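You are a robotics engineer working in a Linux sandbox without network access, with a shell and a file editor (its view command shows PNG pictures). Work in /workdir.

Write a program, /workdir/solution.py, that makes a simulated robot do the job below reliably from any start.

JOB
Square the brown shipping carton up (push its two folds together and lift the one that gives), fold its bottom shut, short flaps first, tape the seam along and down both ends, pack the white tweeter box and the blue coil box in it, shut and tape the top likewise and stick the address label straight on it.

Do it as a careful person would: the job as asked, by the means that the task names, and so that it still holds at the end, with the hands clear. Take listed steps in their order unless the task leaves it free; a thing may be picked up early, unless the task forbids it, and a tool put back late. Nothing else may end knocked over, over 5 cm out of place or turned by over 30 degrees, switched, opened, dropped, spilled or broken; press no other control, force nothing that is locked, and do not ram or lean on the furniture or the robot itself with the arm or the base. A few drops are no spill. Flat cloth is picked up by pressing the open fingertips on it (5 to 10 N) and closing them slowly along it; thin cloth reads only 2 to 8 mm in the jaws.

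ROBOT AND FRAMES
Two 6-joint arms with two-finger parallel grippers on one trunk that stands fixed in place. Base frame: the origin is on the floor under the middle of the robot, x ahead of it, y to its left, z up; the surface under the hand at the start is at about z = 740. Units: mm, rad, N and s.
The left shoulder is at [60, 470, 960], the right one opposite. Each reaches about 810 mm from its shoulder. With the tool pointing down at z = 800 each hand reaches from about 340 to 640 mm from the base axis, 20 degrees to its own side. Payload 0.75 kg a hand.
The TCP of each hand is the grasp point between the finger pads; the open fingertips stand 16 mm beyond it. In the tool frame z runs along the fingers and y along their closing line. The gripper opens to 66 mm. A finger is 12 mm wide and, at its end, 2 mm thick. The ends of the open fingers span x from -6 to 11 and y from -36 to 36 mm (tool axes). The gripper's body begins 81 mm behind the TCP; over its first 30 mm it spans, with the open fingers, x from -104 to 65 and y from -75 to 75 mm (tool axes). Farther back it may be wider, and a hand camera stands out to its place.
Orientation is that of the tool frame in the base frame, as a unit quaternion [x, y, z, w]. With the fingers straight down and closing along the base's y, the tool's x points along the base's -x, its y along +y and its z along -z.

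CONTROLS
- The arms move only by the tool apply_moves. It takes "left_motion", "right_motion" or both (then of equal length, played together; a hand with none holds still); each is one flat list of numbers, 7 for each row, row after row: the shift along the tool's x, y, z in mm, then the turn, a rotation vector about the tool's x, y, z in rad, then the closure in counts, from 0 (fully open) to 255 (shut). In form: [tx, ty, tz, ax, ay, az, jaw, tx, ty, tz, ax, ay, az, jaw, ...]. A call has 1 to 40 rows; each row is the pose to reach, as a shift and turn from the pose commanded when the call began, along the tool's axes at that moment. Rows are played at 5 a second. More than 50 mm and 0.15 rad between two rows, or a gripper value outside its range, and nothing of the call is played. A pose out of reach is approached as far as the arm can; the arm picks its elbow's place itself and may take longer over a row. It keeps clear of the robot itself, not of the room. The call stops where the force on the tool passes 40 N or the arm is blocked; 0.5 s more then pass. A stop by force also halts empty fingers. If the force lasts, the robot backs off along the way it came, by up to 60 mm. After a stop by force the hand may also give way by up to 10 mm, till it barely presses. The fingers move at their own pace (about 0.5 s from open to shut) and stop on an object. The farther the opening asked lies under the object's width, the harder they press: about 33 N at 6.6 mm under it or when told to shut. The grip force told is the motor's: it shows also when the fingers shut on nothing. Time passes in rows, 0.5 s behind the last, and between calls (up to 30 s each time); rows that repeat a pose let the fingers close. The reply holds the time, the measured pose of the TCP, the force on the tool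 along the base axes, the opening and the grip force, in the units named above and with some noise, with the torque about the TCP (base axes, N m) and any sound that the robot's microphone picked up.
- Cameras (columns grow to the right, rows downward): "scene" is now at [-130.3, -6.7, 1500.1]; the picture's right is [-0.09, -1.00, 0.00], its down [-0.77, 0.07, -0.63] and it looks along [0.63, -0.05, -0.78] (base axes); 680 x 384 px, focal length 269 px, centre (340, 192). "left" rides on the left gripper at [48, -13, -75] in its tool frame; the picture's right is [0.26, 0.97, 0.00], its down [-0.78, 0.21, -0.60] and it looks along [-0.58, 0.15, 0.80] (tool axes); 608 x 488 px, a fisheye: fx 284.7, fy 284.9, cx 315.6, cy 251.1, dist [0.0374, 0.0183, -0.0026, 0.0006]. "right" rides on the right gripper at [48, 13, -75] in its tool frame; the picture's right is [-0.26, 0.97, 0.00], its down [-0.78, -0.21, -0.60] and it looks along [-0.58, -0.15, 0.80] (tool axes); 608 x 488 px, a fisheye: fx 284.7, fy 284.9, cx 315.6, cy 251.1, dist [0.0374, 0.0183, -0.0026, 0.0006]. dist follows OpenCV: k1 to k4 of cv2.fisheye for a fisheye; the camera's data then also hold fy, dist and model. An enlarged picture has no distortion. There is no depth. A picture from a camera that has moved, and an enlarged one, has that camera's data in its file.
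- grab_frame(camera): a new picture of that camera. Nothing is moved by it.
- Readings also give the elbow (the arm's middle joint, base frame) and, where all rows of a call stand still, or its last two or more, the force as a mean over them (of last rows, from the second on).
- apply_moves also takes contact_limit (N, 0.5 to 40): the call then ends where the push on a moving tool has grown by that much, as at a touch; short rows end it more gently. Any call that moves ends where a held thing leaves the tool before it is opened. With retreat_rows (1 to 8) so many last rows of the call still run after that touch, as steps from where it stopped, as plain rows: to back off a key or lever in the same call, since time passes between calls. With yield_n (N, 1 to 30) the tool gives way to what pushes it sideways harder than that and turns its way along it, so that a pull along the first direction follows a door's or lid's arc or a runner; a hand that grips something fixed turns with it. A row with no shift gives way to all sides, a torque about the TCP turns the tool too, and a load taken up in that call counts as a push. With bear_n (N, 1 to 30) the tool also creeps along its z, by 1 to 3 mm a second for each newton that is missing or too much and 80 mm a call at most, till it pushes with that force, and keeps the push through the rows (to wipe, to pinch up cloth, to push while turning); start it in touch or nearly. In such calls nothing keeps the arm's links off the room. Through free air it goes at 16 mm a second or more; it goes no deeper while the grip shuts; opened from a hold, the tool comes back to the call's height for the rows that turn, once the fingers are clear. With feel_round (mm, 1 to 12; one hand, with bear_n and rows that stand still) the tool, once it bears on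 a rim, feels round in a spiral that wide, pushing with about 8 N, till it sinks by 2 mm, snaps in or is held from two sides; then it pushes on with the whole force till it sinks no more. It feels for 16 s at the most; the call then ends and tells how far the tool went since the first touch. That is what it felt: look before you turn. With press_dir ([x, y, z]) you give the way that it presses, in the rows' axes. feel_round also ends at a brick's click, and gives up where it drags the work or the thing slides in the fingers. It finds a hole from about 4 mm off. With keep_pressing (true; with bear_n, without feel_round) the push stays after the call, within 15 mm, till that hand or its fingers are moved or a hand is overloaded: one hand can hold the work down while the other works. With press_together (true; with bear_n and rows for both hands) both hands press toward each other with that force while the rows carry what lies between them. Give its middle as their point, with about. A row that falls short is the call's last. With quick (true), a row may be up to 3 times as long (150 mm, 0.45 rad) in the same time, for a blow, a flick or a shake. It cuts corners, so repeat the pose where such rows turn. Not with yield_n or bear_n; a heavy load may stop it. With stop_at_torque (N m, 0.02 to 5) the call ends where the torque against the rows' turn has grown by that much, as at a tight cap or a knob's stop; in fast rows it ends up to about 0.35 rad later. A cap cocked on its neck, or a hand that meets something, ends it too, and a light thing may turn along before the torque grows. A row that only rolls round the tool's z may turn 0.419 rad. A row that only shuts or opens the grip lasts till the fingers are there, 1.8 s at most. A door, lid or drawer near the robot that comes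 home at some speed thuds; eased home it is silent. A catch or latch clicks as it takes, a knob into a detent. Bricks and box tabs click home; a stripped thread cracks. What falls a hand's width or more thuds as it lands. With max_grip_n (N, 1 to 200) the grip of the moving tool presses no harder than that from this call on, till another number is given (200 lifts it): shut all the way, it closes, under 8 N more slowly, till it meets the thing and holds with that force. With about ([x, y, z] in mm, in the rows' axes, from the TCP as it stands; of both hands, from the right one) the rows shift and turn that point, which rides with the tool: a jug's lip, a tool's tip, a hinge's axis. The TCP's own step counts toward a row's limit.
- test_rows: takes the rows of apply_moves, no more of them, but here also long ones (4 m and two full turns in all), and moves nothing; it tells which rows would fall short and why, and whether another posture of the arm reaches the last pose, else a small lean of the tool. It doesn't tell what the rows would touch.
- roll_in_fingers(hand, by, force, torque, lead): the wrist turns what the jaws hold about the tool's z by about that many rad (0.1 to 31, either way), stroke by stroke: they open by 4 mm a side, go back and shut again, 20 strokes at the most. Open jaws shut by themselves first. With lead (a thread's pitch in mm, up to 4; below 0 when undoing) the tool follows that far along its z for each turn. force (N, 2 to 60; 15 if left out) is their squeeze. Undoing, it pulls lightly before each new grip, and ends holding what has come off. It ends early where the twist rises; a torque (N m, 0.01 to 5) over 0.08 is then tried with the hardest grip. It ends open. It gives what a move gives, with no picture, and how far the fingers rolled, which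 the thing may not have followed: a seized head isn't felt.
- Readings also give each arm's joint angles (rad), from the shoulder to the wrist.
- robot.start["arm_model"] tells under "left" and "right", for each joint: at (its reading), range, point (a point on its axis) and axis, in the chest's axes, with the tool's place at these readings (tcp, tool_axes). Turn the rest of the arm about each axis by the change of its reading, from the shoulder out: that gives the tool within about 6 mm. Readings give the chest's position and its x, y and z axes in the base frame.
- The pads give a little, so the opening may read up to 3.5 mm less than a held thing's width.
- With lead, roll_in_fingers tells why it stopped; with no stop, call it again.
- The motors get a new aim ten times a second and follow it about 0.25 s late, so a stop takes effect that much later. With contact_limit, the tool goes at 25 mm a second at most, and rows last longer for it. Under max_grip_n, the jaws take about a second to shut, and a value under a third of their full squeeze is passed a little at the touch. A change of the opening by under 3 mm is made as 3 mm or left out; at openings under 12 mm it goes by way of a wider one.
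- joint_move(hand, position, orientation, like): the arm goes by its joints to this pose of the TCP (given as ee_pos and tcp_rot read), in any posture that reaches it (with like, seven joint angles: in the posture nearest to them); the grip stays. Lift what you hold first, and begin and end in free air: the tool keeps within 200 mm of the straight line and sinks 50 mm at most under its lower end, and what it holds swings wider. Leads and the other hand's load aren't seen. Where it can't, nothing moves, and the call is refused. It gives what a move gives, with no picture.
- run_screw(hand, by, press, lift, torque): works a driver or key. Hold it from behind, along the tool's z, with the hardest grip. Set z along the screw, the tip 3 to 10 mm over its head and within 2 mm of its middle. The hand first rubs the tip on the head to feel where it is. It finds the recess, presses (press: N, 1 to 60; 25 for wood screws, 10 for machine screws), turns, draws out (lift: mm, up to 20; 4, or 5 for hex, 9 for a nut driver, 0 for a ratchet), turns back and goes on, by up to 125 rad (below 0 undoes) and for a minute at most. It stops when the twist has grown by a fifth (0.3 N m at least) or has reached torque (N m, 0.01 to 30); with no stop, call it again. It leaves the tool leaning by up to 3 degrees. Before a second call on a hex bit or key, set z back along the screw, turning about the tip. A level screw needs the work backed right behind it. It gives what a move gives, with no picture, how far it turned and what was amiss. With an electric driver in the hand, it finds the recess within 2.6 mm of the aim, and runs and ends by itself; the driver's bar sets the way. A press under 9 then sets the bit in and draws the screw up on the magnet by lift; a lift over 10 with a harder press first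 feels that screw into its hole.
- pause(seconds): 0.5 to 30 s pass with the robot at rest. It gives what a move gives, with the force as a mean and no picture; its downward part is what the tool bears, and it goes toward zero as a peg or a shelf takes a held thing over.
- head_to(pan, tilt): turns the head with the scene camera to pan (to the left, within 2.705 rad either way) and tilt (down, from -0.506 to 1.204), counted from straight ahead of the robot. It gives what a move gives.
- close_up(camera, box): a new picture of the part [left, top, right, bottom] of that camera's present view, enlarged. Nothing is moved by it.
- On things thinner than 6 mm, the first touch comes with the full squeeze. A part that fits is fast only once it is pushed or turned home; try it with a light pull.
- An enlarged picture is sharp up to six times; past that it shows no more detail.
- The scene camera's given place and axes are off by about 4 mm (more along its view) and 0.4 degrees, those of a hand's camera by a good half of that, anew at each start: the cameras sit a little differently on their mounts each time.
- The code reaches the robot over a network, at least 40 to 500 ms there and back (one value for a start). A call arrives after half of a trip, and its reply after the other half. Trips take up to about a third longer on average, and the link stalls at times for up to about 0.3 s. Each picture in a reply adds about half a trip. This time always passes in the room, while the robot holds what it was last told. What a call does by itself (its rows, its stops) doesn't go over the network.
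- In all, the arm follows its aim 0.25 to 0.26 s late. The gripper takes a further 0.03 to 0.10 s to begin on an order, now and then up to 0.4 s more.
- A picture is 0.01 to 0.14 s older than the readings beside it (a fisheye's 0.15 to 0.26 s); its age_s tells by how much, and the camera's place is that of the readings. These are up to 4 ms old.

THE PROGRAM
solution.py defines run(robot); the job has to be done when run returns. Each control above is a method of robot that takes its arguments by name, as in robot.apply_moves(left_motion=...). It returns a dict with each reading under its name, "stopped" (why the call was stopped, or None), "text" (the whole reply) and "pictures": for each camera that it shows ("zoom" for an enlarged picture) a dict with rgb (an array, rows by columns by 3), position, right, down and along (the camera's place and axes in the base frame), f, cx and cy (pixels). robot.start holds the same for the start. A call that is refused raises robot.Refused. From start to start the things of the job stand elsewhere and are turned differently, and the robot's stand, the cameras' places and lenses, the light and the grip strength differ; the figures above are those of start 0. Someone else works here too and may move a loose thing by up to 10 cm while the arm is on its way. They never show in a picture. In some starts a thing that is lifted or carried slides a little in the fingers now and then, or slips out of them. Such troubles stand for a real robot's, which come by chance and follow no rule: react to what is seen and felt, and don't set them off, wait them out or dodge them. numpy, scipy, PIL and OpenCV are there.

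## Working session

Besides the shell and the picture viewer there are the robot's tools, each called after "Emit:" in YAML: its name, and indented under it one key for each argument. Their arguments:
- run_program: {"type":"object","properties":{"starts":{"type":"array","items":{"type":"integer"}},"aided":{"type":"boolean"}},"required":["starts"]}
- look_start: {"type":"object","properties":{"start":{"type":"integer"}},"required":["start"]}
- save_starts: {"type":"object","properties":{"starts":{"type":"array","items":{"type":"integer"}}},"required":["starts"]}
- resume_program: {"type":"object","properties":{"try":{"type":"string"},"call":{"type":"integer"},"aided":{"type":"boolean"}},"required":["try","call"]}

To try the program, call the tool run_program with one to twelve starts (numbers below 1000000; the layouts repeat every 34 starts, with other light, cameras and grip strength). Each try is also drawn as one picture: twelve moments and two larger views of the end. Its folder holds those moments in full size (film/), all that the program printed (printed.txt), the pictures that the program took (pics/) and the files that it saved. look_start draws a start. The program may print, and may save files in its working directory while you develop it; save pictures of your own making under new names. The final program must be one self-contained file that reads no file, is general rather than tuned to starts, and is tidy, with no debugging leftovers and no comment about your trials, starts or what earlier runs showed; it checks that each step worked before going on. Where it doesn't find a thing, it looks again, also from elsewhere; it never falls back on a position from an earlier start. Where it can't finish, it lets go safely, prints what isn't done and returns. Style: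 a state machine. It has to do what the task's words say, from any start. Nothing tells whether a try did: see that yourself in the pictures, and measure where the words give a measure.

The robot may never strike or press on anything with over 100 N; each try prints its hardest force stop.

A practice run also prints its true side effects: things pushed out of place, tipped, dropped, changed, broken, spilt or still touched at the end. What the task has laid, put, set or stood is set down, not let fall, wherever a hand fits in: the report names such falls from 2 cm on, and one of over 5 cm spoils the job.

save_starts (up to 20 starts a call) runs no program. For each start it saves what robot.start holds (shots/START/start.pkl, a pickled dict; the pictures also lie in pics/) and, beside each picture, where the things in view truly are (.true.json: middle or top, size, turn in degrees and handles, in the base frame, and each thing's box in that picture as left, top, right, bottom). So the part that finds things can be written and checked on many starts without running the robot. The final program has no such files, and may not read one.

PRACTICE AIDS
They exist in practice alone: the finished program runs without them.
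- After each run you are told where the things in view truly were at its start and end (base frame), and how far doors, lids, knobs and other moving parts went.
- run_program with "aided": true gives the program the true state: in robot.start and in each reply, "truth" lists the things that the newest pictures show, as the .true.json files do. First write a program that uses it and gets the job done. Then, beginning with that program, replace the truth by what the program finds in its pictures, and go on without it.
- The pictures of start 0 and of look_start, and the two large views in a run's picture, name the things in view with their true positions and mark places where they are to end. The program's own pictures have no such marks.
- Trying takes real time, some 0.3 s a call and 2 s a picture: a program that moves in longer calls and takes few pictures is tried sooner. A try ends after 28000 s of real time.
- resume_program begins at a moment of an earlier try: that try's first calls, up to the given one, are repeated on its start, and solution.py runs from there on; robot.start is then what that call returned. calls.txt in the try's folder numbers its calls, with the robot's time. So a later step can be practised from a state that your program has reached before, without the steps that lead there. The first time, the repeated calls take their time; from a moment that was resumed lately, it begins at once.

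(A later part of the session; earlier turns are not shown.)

View /workdir/scratch/m.png

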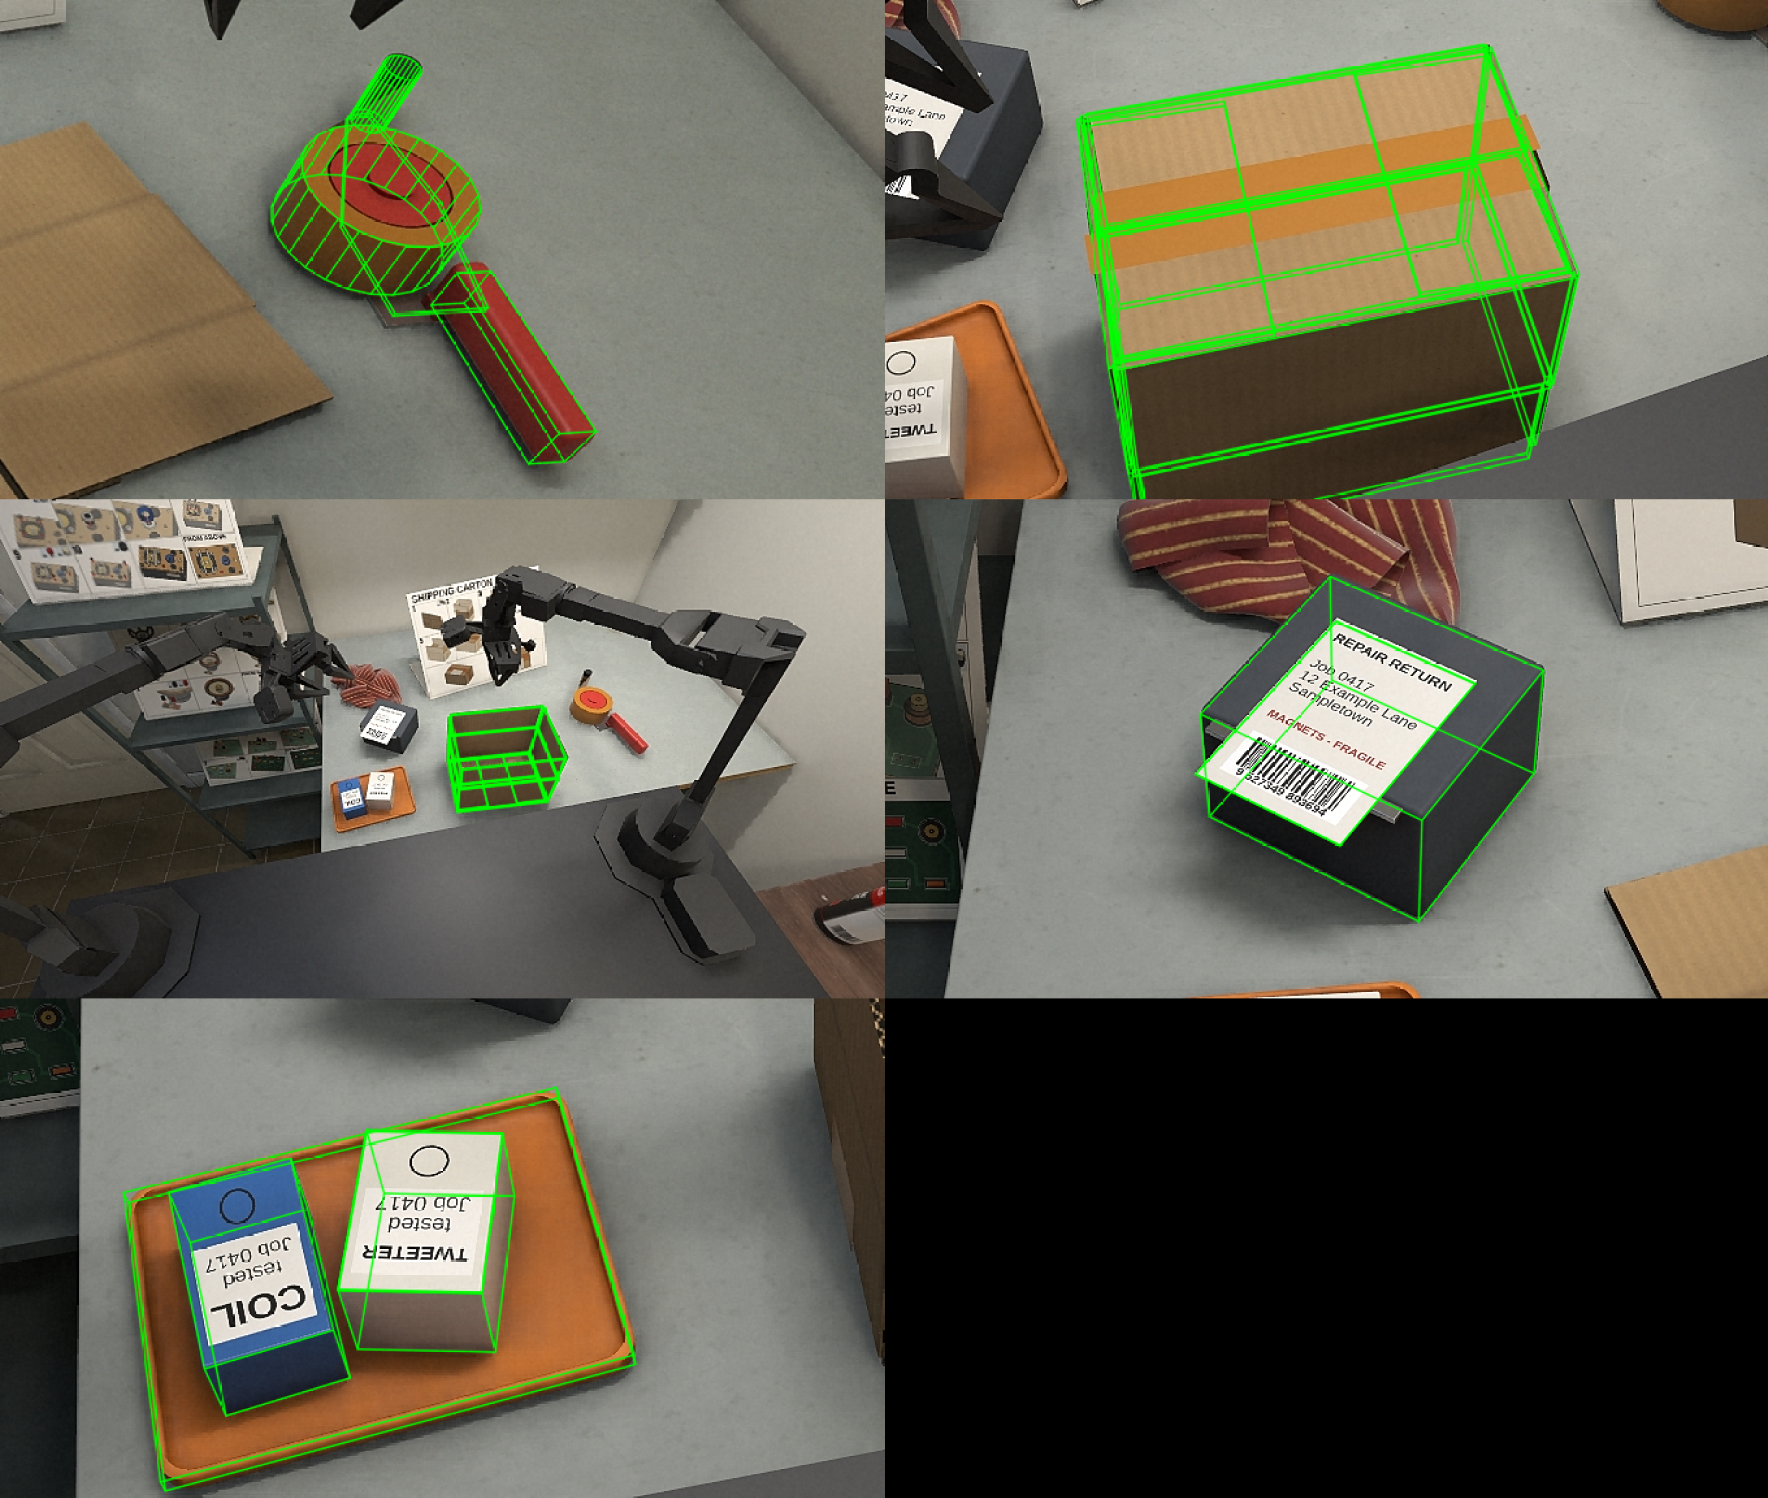

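```bash
cd /workdir; ls; ls src dev tools scratch | head -150; wc -l src/*.py
```

```text
__pycache__
dev
pics
runs
scratch
shots
solution.py
src
start0
tools
dev:
base.py
base_old.py
e1.py
e10.py
e11.py
e12.py
e13.py
e14.py
e15.py
e16.py
e17.py
e18.py
e19.py
e2.py
e20.py
e21.py
e22.py
e23.py
e24.py
e25.py
e26.py
e27.py
e28.py
e29.py
e3.py
e30.py
e31.py
e32.py
e33.py
e34.py
e35.py
e36.py
e37.py
e38.py
e39.py
e4.py
e40.py
e41.py
e42.py
e43.py
e44.py
e45.py
e46.py
e47.py
e48.py
e49.py
e5.py
e6.py
e7.py
e8.py
e9.py
see.py

scratch:
D.pkl
col.py
fr.py
fr2.py
he.pkl
he.py
he2.py
he3.py
label.pkl
laid.pkl
m.png
shorts.pkl
t.py
t1.py

src:
a_geometry.py
b_vision.py
c_things.py

tools:
last.sh
lib.py
ls_starts.py
mk.sh
mock.py
mont.py
top.py
  191 src/a_geometry.py
  238 src/b_vision.py
   93 src/c_things.py
  522 total
```

```bash
cd /workdir; cat src/a_geometry.py
```

```text
"""Square, fold, tape, pack, shut and label a shipping carton with two arms.

The job is a state machine (class Job, at the end of the file). Things are found by fitting simple solid
models to the pictures; the same fit calibrates the arms and the cameras. Lengths are in mm, and angles
are in degrees except for joint angles and rotation vectors.
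"""
import functools
import itertools
from collections import namedtuple

import cv2
import numpy as np
from scipy.ndimage import map_coordinates
from scipy.spatial.transform import Rotation

# ---------------------------------------------------------------- geometry

X, Y, Z = np.eye(3)
LEFT, RIGHT = HANDS = 'left', 'right'
TABLE = 740.0


class Trouble(Exception):
    """A step did not go as planned."""


def vec(*values):
    return np.array(values, float)


def norm(v):
    return float(np.linalg.norm(v))


def unit(v):
    return np.asarray(v, float) / norm(v)


def at(point, z):
    """The point's place on the table, at height z."""
    return vec(point[0], point[1], z)


def matrix(rotvec):
    return cv2.Rodrigues(np.asarray(rotvec, float))[0]


def rotvec(rotation):
    return Rotation.from_matrix(rotation).as_rotvec()


def turn(axis, angle):
    return matrix(unit(axis) * np.radians(angle))


def sin(angle):
    return np.sin(np.radians(angle))


def cos(angle):
    return np.cos(np.radians(angle))


def heading(angle):
    return vec(cos(angle), sin(angle), 0)


def azimuth(v):
    return float(np.degrees(np.arctan2(v[1], v[0])))


def wrap(angle, period=360):
    return (angle + period / 2) % period - period / 2


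def ramp(x, low, high):
    return np.clip((x - low) / (high - low), 0, 1)


def tool(toward, tilt=0.0, roll=0.0):
    """Fingers that lean from straight down toward an azimuth; at roll 0 they close across the lean."""
    return turn(Z, toward) @ turn(Y, -tilt) @ np.diag([-1.0, 1, -1]) @ turn(Z, roll)


Pose = namedtuple('Pose', 'place axes gap', defaults=[None])
OPEN = 66.0
TIP = vec(0, 0, 16)


def put(point, axes, gap=None, on=TIP):
    """The pose that brings the tool's point `on` to `point`."""
    return Pose(point - axes @ on, axes, gap)


def shifted(pose, by, gap=None):
    return Pose(pose.place + by, pose.axes, pose.gap if gap is None else gap)


def between(a, b, share):
    return Pose(a.place + (b.place - a.place) * share, a.axes @ matrix(rotvec(a.axes.T @ b.axes) * share), b.gap)


def steps(a, b, length, angle):
    """How many steps of at most this length and angle (rad) lead from pose a to pose b."""
    return int(np.ceil(max(norm(b.place - a.place) / length, norm(rotvec(a.axes.T @ b.axes)) / angle, 1e-6)))


# ---------------------------------------------------------------- arm kinematics

SHOULDER = {LEFT: vec(60, 470, 960), RIGHT: vec(60, -470, 960)}
MIRROR = {LEFT: -1, RIGHT: 1}
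UPPER_ARM, FOREARM, HAND = vec(59.55, 0, 300), 300.0, 199.7
# The joint ranges, narrowed to keep off the stretched elbow and the straight wrist.
LOWEST = np.radians([-170, -100, 19, -173, 9, -173])
HIGHEST = np.radians([170, 69, 172, 173, 124, 173])
PLATFORM = vec(180, 0, 833)
GRIPPER = vec(*[(0, y, 16) for y in (-36, 36)], *[(x, y, -72) for x in (-40, 27) for y in (-76, 76)],
              *[(-115, y, z) for y in (-22, 22) for z in (-90, -135)], (62, 0, -70))


def about_z(a):
    c, s = np.cos(a), np.sin(a)
    return np.array([[c, -s, 0], [s, c, 0], [0, 0, 1]])


def about_y(a):
    c, s = np.cos(a), np.sin(a)
    return np.array([[c, 0, s], [0, 1, 0], [-s, 0, c]])


def forward(hand, q):
    s = MIRROR[hand]
    upper = about_z(s * q[0]) @ about_y(q[1])
    fore = upper @ about_y(q[2])
    axes = fore @ about_z(s * q[3]) @ about_y(q[4]) @ about_z(s * q[5])
    return Pose(SHOULDER[hand] + upper @ UPPER_ARM + fore[:, 2] * FOREARM + axes[:, 2] * HAND, axes)


def wrist(hand, pose):
    return pose.place - pose.axes[:, 2] * HAND - SHOULDER[hand]


def inverse(hand, pose):
    """Joint angles for the pose; out of reach, the elbow's angle comes out beyond its range."""
    s, w = MIRROR[hand], wrist(hand, pose)
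    upper, bend = norm(UPPER_ARM), np.arctan2(UPPER_ARM[0], UPPER_ARM[2])
    c = (w @ w - upper ** 2 - FOREARM ** 2) / (2 * upper * FOREARM)
    elbow = np.arccos(np.clip(c, -1, 1)) - max(c - 1, 0) * 5
    swing = np.arctan2(w[1], w[0])
    lift = np.arctan2(np.hypot(w[0], w[1]), w[2]) - np.arctan2(FOREARM * np.sin(elbow), upper + FOREARM * np.cos(elbow))
    m = (about_z(swing) @ about_y(lift + elbow)).T @ pose.axes
    return vec(s * swing, lift - bend, elbow + bend, s * np.arctan2(m[1, 2], m[0, 2]),
               np.arccos(np.clip(m[2, 2], -1, 1)), s * np.arctan2(m[2, 1], -m[2, 0]))


def hull(pose):
    """The gripper's outermost points."""
    return pose.place + GRIPPER @ pose.axes.T


def room(hand, pose):
    """The room, in degrees or steps of 3 mm, that is left to the joints' ends and to the robot's own body."""
    q, w, points = inverse(hand, pose), wrist(hand, pose), hull(pose)
    joints = np.degrees(min((q - LOWEST).min(), (HIGHEST - q).min()))
    platform = np.maximum(points[:, 0] - PLATFORM[0], points[:, 2] - PLATFORM[2]).min() - 20
    return min(joints, (np.hypot(w[0], w[1]) - 175) / 3, platform / 3)


def ease(plan):
    """The least room along a plan, which gives each hand a list of poses; below 0 it can't be played."""
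    least = np.inf
    for hand, poses in plan.items():
        path = poses[:1]
        for a, b in zip(poses, poses[1:]):
            n = steps(a, b, 40, 0.2)
            path += [between(a, b, k / n) for k in range(1, n + 1)]
        jump = np.abs(np.diff([inverse(hand, p) for p in path + path[-1:]], axis=0)).max()
        least = min(least, min(room(hand, p) for p in path), 100 * (1.2 - jump))
    return least


def easiest(options, plan_of, enough=8.0):
    """The first option whose plan leaves enough room, else the one that leaves the most."""
    best = (0.0, None)
    for option in options:
        best = max(best, (ease(plan_of(option)), option), key=lambda rated: rated[0])
        if best[0] >= enough:
            break
    if best[1] is None:
        raise Trouble('out of reach')
    return best[1]
```

```bash
cd /workdir; cat src/b_vision.py src/c_things.py tools/lib.py
```

```text
# ---------------------------------------------------------------- pictures

def project(picture, points):
    d = np.atleast_2d(points) - picture['position']
    x, y, z = d @ picture['right'], d @ picture['down'], d @ picture['along']
    if picture.get('model') == 'fisheye':
        r = np.hypot(x, y) + 1e-9
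        t = np.arctan2(r, z)
        z = r / (t * np.polyval([*picture['dist'][::-1], 1], t * t))
    return np.stack([picture['cx'] + picture['f'] * x / z, picture['cy'] + picture.get('fy', picture['f']) * y / z], -1)


def rays(picture, pixels):
    x = (pixels[:, 0] - picture['cx']) / picture['f']
    y = (pixels[:, 1] - picture['cy']) / picture.get('fy', picture['f'])
    z = np.ones(len(x))
    if picture.get('model') == 'fisheye':
        t = r = np.hypot(x, y) + 1e-9
        for _ in range(10):
            t = r / np.polyval([*picture['dist'][::-1], 1], t * t)
        z = r / np.tan(t)
    d = np.outer(x, picture['right']) + np.outer(y, picture['down']) + np.outer(z, picture['along'])
    return d / np.linalg.norm(d, axis=1, keepdims=True)


def colours(picture):
    """For each colour of the job, how surely each pixel has it; the grey table is the reference."""
    maps = picture['maps']
    if not maps:
        image = cv2.GaussianBlur(picture['rgb'].astype(np.float32), (0, 0), 0.8)
        r, g, b = np.moveaxis(np.log(image + 4), 2, 0)
        warm, green, light = r - b, g - (r + b) / 2, image.max(2)
        grey = (np.abs(warm) < 0.22) & (np.abs(green) < 0.1) & (light > 90)
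        plain = [np.median(m[grey]) for m in (warm, green, light)] if grey.mean() > 0.02 else (0.03, 0.02, 170)
        warm, green, light = warm - plain[0], green - plain[1], light / plain[2]
        lit, red = ramp(light, 0.16, 0.26), ramp(-green, 0.13, 0.23)
        neutral = 1 - ramp(np.abs(warm - 0.08), 0.2, 0.4)
        maps.update(card=ramp(warm, 0.17, 0.33) * lit * (1 - red), orange=ramp(warm, 0.62, 0.85) * lit * (1 - red),
                    red=red * ramp(warm, 0.2, 0.4) * lit, blue=ramp(-warm, 0.3, 0.55) * lit,
                    white=neutral * ramp(light, 0.45, 0.65), bright=neutral * ramp(light, 1.05, 1.2),
                    dark=(1 - ramp(light, 0.35, 0.55)) * (1 - ramp(np.abs(warm), 0.25, 0.45)),
                    warm=warm, light=np.log(light + 0.05))
        for name in maps:
            maps[name] = maps[name].astype(np.float16)
    return maps


def sample(picture, colour, pixels):
    """A colour map's values at these pixels."""
    values = colours(picture)[colour].astype(np.float32)
    return map_coordinates(values, [pixels[..., 1] - 0.5, pixels[..., 0] - 0.5], order=1, mode='nearest')


def inside(picture, pixels, rim=0):
    height, width = picture['rgb'].shape[:2]
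    return ((pixels > rim) & (pixels < vec(width, height) - rim)).all(-1)


# ---------------------------------------------------------------- solid models

Shape = namedtuple('Shape', 'corners normals depths edges faces')
Solid = namedtuple('Solid', 'place axes shape colour')


@functools.lru_cache(None)
def prism(outline, height):
    """A convex outline (anticlockwise) in the xy plane, given a height about that plane."""
    flat, n = np.array(outline, float), len(outline)
    corners = np.vstack([np.c_[flat, np.full(n, z)] for z in (-height / 2, height / 2)])
    normals = np.array([unit(np.cross(corners[(i + 1) % n] - corners[i], Z)) for i in range(n)] + [-Z, Z])
    edges, faces = [], []
    for i in range(n):
        j = (i + 1) % n
        edges += [(i, j), (n + i, n + j), (j, n + j)]
        faces += [(i, n), (i, n + 1), (i, j)]
    return Shape(corners, normals, (corners @ normals.T).max(0), np.array(edges), np.array(faces))


def block(length, width, height):
    x, y = length / 2, width / 2
    return prism(((-x, -y), (x, -y), (x, y), (-x, y)), height)


def drum(radius, height):
    return prism(tuple((radius * cos(a), radius * sin(a)) for a in range(0, 360, 15)), height)


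def corners(solid):
    return solid.place + solid.shape.corners @ solid.axes.T


def first_hit(solids, eye, directions):
    """For each ray, the number of the nearest solid on it (-1 for none) and its distance."""
    nearest, distance = np.full(len(directions), -1), np.full(len(directions), np.inf)
    for i, solid in enumerate(solids):
        normals = solid.shape.normals @ solid.axes.T
        slope = directions @ normals.T + 1e-12
        t = (solid.shape.depths - normals @ (eye - solid.place)) / slope
        enter, leave = np.where(slope < 0, t, -np.inf).max(1), np.where(slope > 0, t, np.inf).min(1)
        hit = (0 < enter) & (enter < leave) & (enter < distance)
        nearest[hit], distance[hit] = i, enter[hit]
    return nearest, distance


def carried(solids, owners, points):
    """Points given in their owners' axes, in the base frame."""
    places, axes = np.array([s.place for s in solids]), np.array([s.axes for s in solids])
    return places[owners] + np.einsum('nij,nj->ni', axes[owners], points)


Outline = namedtuple('Outline', 'owners points pixels normals colours behind')
ALIKE = {'card': ('card', 'orange'), 'orange': ('card', 'orange'), 'white': ('white', 'bright')}


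def outline(picture, solids, spacing=8.0):
    """Points on the solids' visible contours where the colour should change, with outward normals."""
    eye, owners, points, tangents = picture['position'], [], [], []
    for i, solid in enumerate(solids):
        shape = solid.shape
        facing = shape.normals @ ((eye - solid.place) @ solid.axes) > shape.depths
        contour = facing[shape.faces[:, 0]] != facing[shape.faces[:, 1]]
        for a, b in shape.corners[shape.edges[contour & (solid.colour not in (None, 'dark'))]]:
            n = int(norm(b - a) / spacing)
            owners += [i] * n
            points += [a + (b - a) * (k + 1) / (n + 1) for k in range(n)]
            tangents += [solid.axes @ unit(b - a)] * n
    owners, points = np.array(owners), np.array(points)
    places = carried(solids, owners, points)
    pixels = project(picture, places)
    along = project(picture, places + np.array(tangents)) - pixels
    normals = along[:, ::-1] * vec(1, -1) / (np.linalg.norm(along, axis=1, keepdims=True) + 1e-9)
    middles = np.array([corners(s).mean(0) for s in solids])[owners]
    normals *= -np.sign(((project(picture, places + (middles - places) * 0.01) - pixels) * normals).sum(1))[:, None]
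    names = np.array([str(s.colour) for s in solids] + ['table'])
    distance = np.linalg.norm(places - eye, axis=1)
    keep = inside(picture, pixels, 6) & ((places - eye) @ picture['along'] > 0.45 * distance)
    owners, points, pixels, normals, distance = (a[keep] for a in (owners, points, pixels, normals, distance))
    hit, depth = first_hit(solids, eye, rays(picture, pixels - normals * 0.3))
    keep = (names[hit] == names[owners]) & (depth > distance - 15)
    for out in (1.5, 4):
        hit, depth = first_hit(solids, eye, rays(picture, pixels + normals * out))
        alike = [other in ALIKE.get(own, (own,)) for own, other in zip(names[owners], names[hit])]
        keep &= ~np.array(alike, bool) & (depth > distance - 4)
    return Outline(owners[keep], points[keep], pixels[keep], normals[keep], names[owners][keep], names[hit][keep])


def edges_near(picture, line, reach, width=4):
    """How far out from each contour point its colour ends, whether it does, and whether an arm hides it."""
    offsets = np.arange(-reach - width, reach + width + 1)
    pixels = line.pixels[:, None] + line.normals[:, None] * offsets[:, None]
    profile = np.zeros(pixels.shape[:2])
    for colour in set(line.colours):
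        profile[line.colours == colour] = sample(picture, colour, pixels[line.colours == colour])
    side = np.linspace(0.5, 1, width)
    windows = functools.partial(np.lib.stride_tricks.sliding_window_view, window_shape=2 * width + 1, axis=1)
    drop = windows(profile) @ np.r_[side, 0, -side[::-1]] / side.sum()
    hidden = windows(sample(picture, 'dark', pixels))[:, :, width + 2:].mean(2) > 0.5
    hidden &= (line.behind != 'dark')[:, None]
    best = np.argmax(drop * ~hidden - 0.25 * np.abs(offsets[width:-width]) / reach, 1)
    rows, k = np.arange(len(best)), np.clip(best, 1, 2 * reach - 1)
    a, b, c = drop[rows, k - 1], drop[rows, k], drop[rows, k + 1]
    offset = k - reach + np.clip((a - c) / (2 * np.minimum(a - 2 * b + c, -1e-6)), -1, 1)
    return offset, (b > 0.45) & ~hidden[rows, best] & (k == best), hidden[:, reach]


Fit = namedtuple('Fit', 'values share count')


def fit(model, guess, spread, reaches=(14, 8, 5, 4), spacing=8.0):
    """Adjusts values till the contours of model(values) = (solids, pictures) lie on the pictures' edges."""
    guess, spread = np.array(guess, float), np.array(spread, float)
    values = guess.copy()
    for reach in reaches:
        solids, pictures = model(values)
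        found, visible = [], 0
        for i, picture in enumerate(pictures):
            line = outline(picture, solids, spacing)
            if len(line.owners):
                offset, good, hidden = edges_near(picture, line, reach)
                visible += (good | ~hidden).sum()
                targets = line.pixels + line.normals * offset[:, None]
                found.append((i, line.owners[good], line.points[good], line.normals[good], targets[good]))

        def misses(trial):
            solids, pictures = model(trial)
            return np.concatenate([((project(pictures[i], carried(solids, owners, points)) - targets) * normals).sum(1)
                                   for i, owners, points, normals, targets in found] + [[]])

        miss = misses(values)
        if len(miss) < 8:
            return Fit(values, 0.0, 0)
        slopes = np.stack([(misses(values + step * 0.01) - miss) / 0.01 for step in np.diag(spread)], 1)
        change = np.zeros(len(values))
        for scale in (reach / 2, reach / 3, max(1, reach / 5), max(0.8, reach / 8)):
            weight = 0.25 / (1 + ((miss + slopes @ change) / scale) ** 2) ** 2
            change = -np.linalg.solve(slopes.T @ (slopes * weight[:, None]) + np.eye(len(values)),
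                                      slopes.T @ (weight * miss) + (values - guess) / spread)
        values = values + change * spread
    count = int((np.abs(miss + slopes @ change) < 2).sum())
    return Fit(values, count / visible, count)


def from_above(picture, colour, middle, half, cell):
    """A colour map as seen on the level plane through `middle`; rows run along x, columns along y."""
    line = np.arange(-half, half + 1) * cell
    grid = middle + np.stack(np.meshgrid(line, line, [0.0], indexing='ij'), -1).reshape(-1, 3)
    pixels = project(picture, grid)
    return (sample(picture, colour, pixels) * inside(picture, pixels)).reshape(len(line), -1).astype(np.float32)


def search(picture, model, guess, reach, turns):
    """The place and turn at which model([x, y, yaw, ...]) best matches the picture's colours, and how well (0 to 1)."""
    eye, points = picture['position'], np.vstack([corners(s) for s in model(guess) if s.colour])
    middle = at(guess, points[:, 2].mean())
    size = np.linalg.norm(points - middle, axis=1).max() * 1.3
    cell = np.clip(size / 40, 2.5, 6)
    half, extra = int(size / cell) + 6, int(reach / cell)
    names = sorted({s.colour for s in model(guess) if s.colour})
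    maps = [from_above(picture, name, middle, half + extra, cell) for name in names]
    best = (-1.0, None)
    for yaw in guess[2] + np.array(turns, float):
        drawn = np.zeros((2 * half + 1,) * 2, np.uint8)
        for solid in sorted(model([*guess[:2], yaw, *guess[3:]]), key=lambda s: -norm(s.place - eye)):
            d = corners(solid) - eye
            cells = ((eye + d * ((middle[2] - eye[2]) / d[:, 2:]) - middle)[:, 1::-1] / cell + half) * 16
            cv2.fillConvexPoly(drawn, cv2.convexHull(cells.astype(np.int32)),
                               names.index(solid.colour) + 1 if solid.colour else 255, shift=4)
        score = 0
        for k, values in enumerate(maps):
            own = (drawn == k + 1).astype(np.float32)
            ring = cv2.dilate(own, np.ones((9, 9))) * (drawn != k + 1) * (drawn != 255)
            score = score + cv2.matchTemplate(values, own / max(own.sum(), 1) - ring / max(ring.sum(), 1), cv2.TM_CCORR)
        i, j = np.unravel_index(np.argmax(score), score.shape)
        if score[i, j] / len(maps) > best[0]:
            best = score[i, j] / len(maps), vec(guess[0] + (i - extra) * cell, guess[1] + (j - extra) * cell, yaw, *guess[3:])
    return best


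# ---------------------------------------------------------------- the things of the job
# Each model turns [x, y, yaw, ...] into solids.

LENGTH, WIDTH, WALL, FLAP, CARD = 220.0, 150.0, 101.0, 74.0, 3.5
LONG_HINGE, SHORT_HINGE = 52.0, 48.0            # from the middle of the walls
FLAT_LENGTH, FLAT_WIDTH = 372.0, 252.0
BOXES = {'white': (56.0, 75.0, 48.0), 'blue': (50.0, 85.0, 40.0)}
TRAY, TRAY_FLOOR = (190.0, 140.0, 13.0), TABLE + 5
LABEL, FEEDER_TOP = (114.0, 76.0), TABLE + 75
HANDLE = vec(-234.5, 33.5, 0)                   # in the gun's axes: from the roller, x along the handle
GUN_MIDDLE = TABLE + 29


def placed(values, z, parts):
    axes = turn(Z, values[2])
    return [Solid(at(values, z) + axes @ vec(*offset), axes, shape, colour) for offset, shape, colour in parts]


def flat_carton(values):
    """About its middle; the yaw points from the short top panel to the long one."""
    return placed(values, TABLE, [((-75, 0, 1.75), block(222, FLAT_WIDTH, CARD), 'card'),
                                  ((75, 0, 10.5), block(222, FLAT_WIDTH, CARD), 'card'),
                                  ((0, 0, 6), block(FLAT_LENGTH, 244, 9), 'card')])


def tube(middle, axes, shear, upper, lower):
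    """The opened carton: x runs along the long walls, z along the tube. The flaps at its two ends are folded
    inward by the angles in `upper` and `lower`, in the order -x, +x, -y, +y."""
    across = heading(shear)
    solids = []
    for k, (offset, along, length, hinge) in enumerate([
            (-X * LENGTH / 2, -across, WIDTH, SHORT_HINGE), (X * LENGTH / 2, across, WIDTH, SHORT_HINGE),
            (-across * WIDTH / 2, X, LENGTH, LONG_HINGE), (across * WIDTH / 2, -X, LENGTH, LONG_HINGE)]):
        out = np.cross(along, Z)
        wall = np.stack([along, -out, Z], 1)
        solids.append(Solid(middle + axes @ (offset + out * CARD / 2), axes @ wall, block(length + 3, CARD, WALL), 'card'))
        for end, angle in ((1, upper[k]), (-1, lower[k])):
            flap = wall @ turn(X, -end * angle)
            place = offset + Z * end * hinge + flap @ vec(0, -CARD / 2, end * FLAP / 2)
            solids.append(Solid(middle + axes @ place, axes @ flap, block(length - 4, CARD, FLAP), 'card'))
    return solids


def lying_carton(values, shut=False):
    """On a long wall: [x, y, yaw, shear], with the bottom toward -y of its yaw, or shut and toward +y."""
    middle = at(values, TABLE + CARD + WIDTH / 2 * sin(values[3]))
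    return tube(middle, turn(Z, values[2]) @ turn(X, 90), values[3], [0] * 4, [90 * shut] * 4)


def wall_middle(on_flaps):
    return TABLE + LONG_HINGE + (FLAP if on_flaps else 0.3)


def standing_carton(values, on_flaps):
    """On its top flaps or on its shut bottom: [x, y, yaw, shear, four upper flap angles]."""
    return tube(at(values, wall_middle(on_flaps)), turn(Z, values[2]), values[3], values[4:8], [90 * (not on_flaps)] * 4)


def tray(values):
    return placed(values, TABLE, [((0, 0, 9), block(TRAY[0] - 2, TRAY[1] - 2, 8), 'orange')])


def box(name, values, floor=TRAY_FLOOR):
    width, length, height = BOXES[name]
    parts = [((0, 0, height / 2 - 0.5), block(width, length, height - 1), name)]
    if name == 'white':
        parts.append(((0, 0, height - 0.5), block(width, length, 1), 'bright'))
    return placed(values, floor, parts)


def feeder(values):
    """About the label's middle; the yaw points from the label's free end into the feeder."""
    return placed(values, TABLE, [((30, 0, 36), block(108, 118, 72), 'dark'), ((0, 0, 75), block(*LABEL, 0.5), 'white')])


def label(values, z):
    return placed(values, z, [((0, 0, 0), block(*LABEL, 0.5), 'white')])


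def gun(roller, axes):
    """The tape gun about its roller; z points to the side that is up as it lies."""
    plate = prism(((8, -5), (6, 12), (-95, 62), (-172, 62), (-172, 0), (-80, -14)), 3)
    parts = [((-105.5, 59, 1), drum(54, 48), 'orange'), (HANDLE, block(120, 22, 32), 'red'),
             ((0, 0, -27.5), plate, None), ((0, 0, 0), drum(12, 52), None)]
    return [Solid(roller + axes @ vec(*offset), axes, shape, colour) for offset, shape, colour in parts]


def lying_gun(values):
    """About the middle of its handle."""
    axes = turn(Z, values[2])
    return gun(at(values, GUN_MIDDLE) - axes @ HANDLE, axes)
"""dev helper: from lib import * gives the program's names plus drawing aids"""
import glob as _g,pickle,json,time,sys,os
for _f in sorted(_g.glob('/workdir/src/[a-y]_*.py')): exec(compile(open(_f).read(),_f,'exec'),globals())
np.set_printoptions(precision=1,suppress=True,linewidth=200)
def loadpic(f):
    c=json.load(open(f.replace('.png','.json')))
    for k in ('position','right','down','along'): c[k]=np.array(c[k])
    c['rgb']=cv2.imread(f)[:,:,::-1].copy();c['maps']={};return c
def draw(pic,solids,col=(0,255,0),im=None):
    if im is None: im=np.ascontiguousarray(pic['rgb'][:,:,::-1]).copy()
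    for p in outline(pic,solids,3).pixels: im[int(p[1]),int(p[0])]=col
    return im
def wire(pic,solids,col=(0,255,0),im=None):
    if im is None: im=np.ascontiguousarray(pic['rgb'][:,:,::-1]).copy()
    for s in solids:
        c=corners(s)
        for a,b in s.shape.edges:
            P=project(pic,np.linspace(c[a],c[b],6))
            if np.abs(P).max()<5000: cv2.polylines(im,[(P*16-8).astype(np.int32)],False,col,1,cv2.LINE_AA,4)
    return im
def mont(ims,cols,scale=1,out='/workdir/scratch/m.png'):
    H=max(i.shape[0] for i in ims);W=max(i.shape[1] for i in ims);rows=-(-len(ims)//cols);M=np.zeros((rows*H,cols*W,3),np.uint8)
    for k,i in enumerate(ims): M[k//cols*H:k//cols*H+i.shape[0],k%cols*W:k%cols*W+i.shape[1]]=i
    cv2.imwrite(out,cv2.resize(M,None,fx=scale,fy=scale,interpolation=cv2.INTER_AREA))
def truth_of(s):
    T={}
    for c in ('scene','left','right'):
        for t in json.load(open(f'/workdir/shots/{s}/pics/000_{c}.true.json'))['things']: T[t['name'].replace('brown shipping carton','C').strip()]=t
    return T
```

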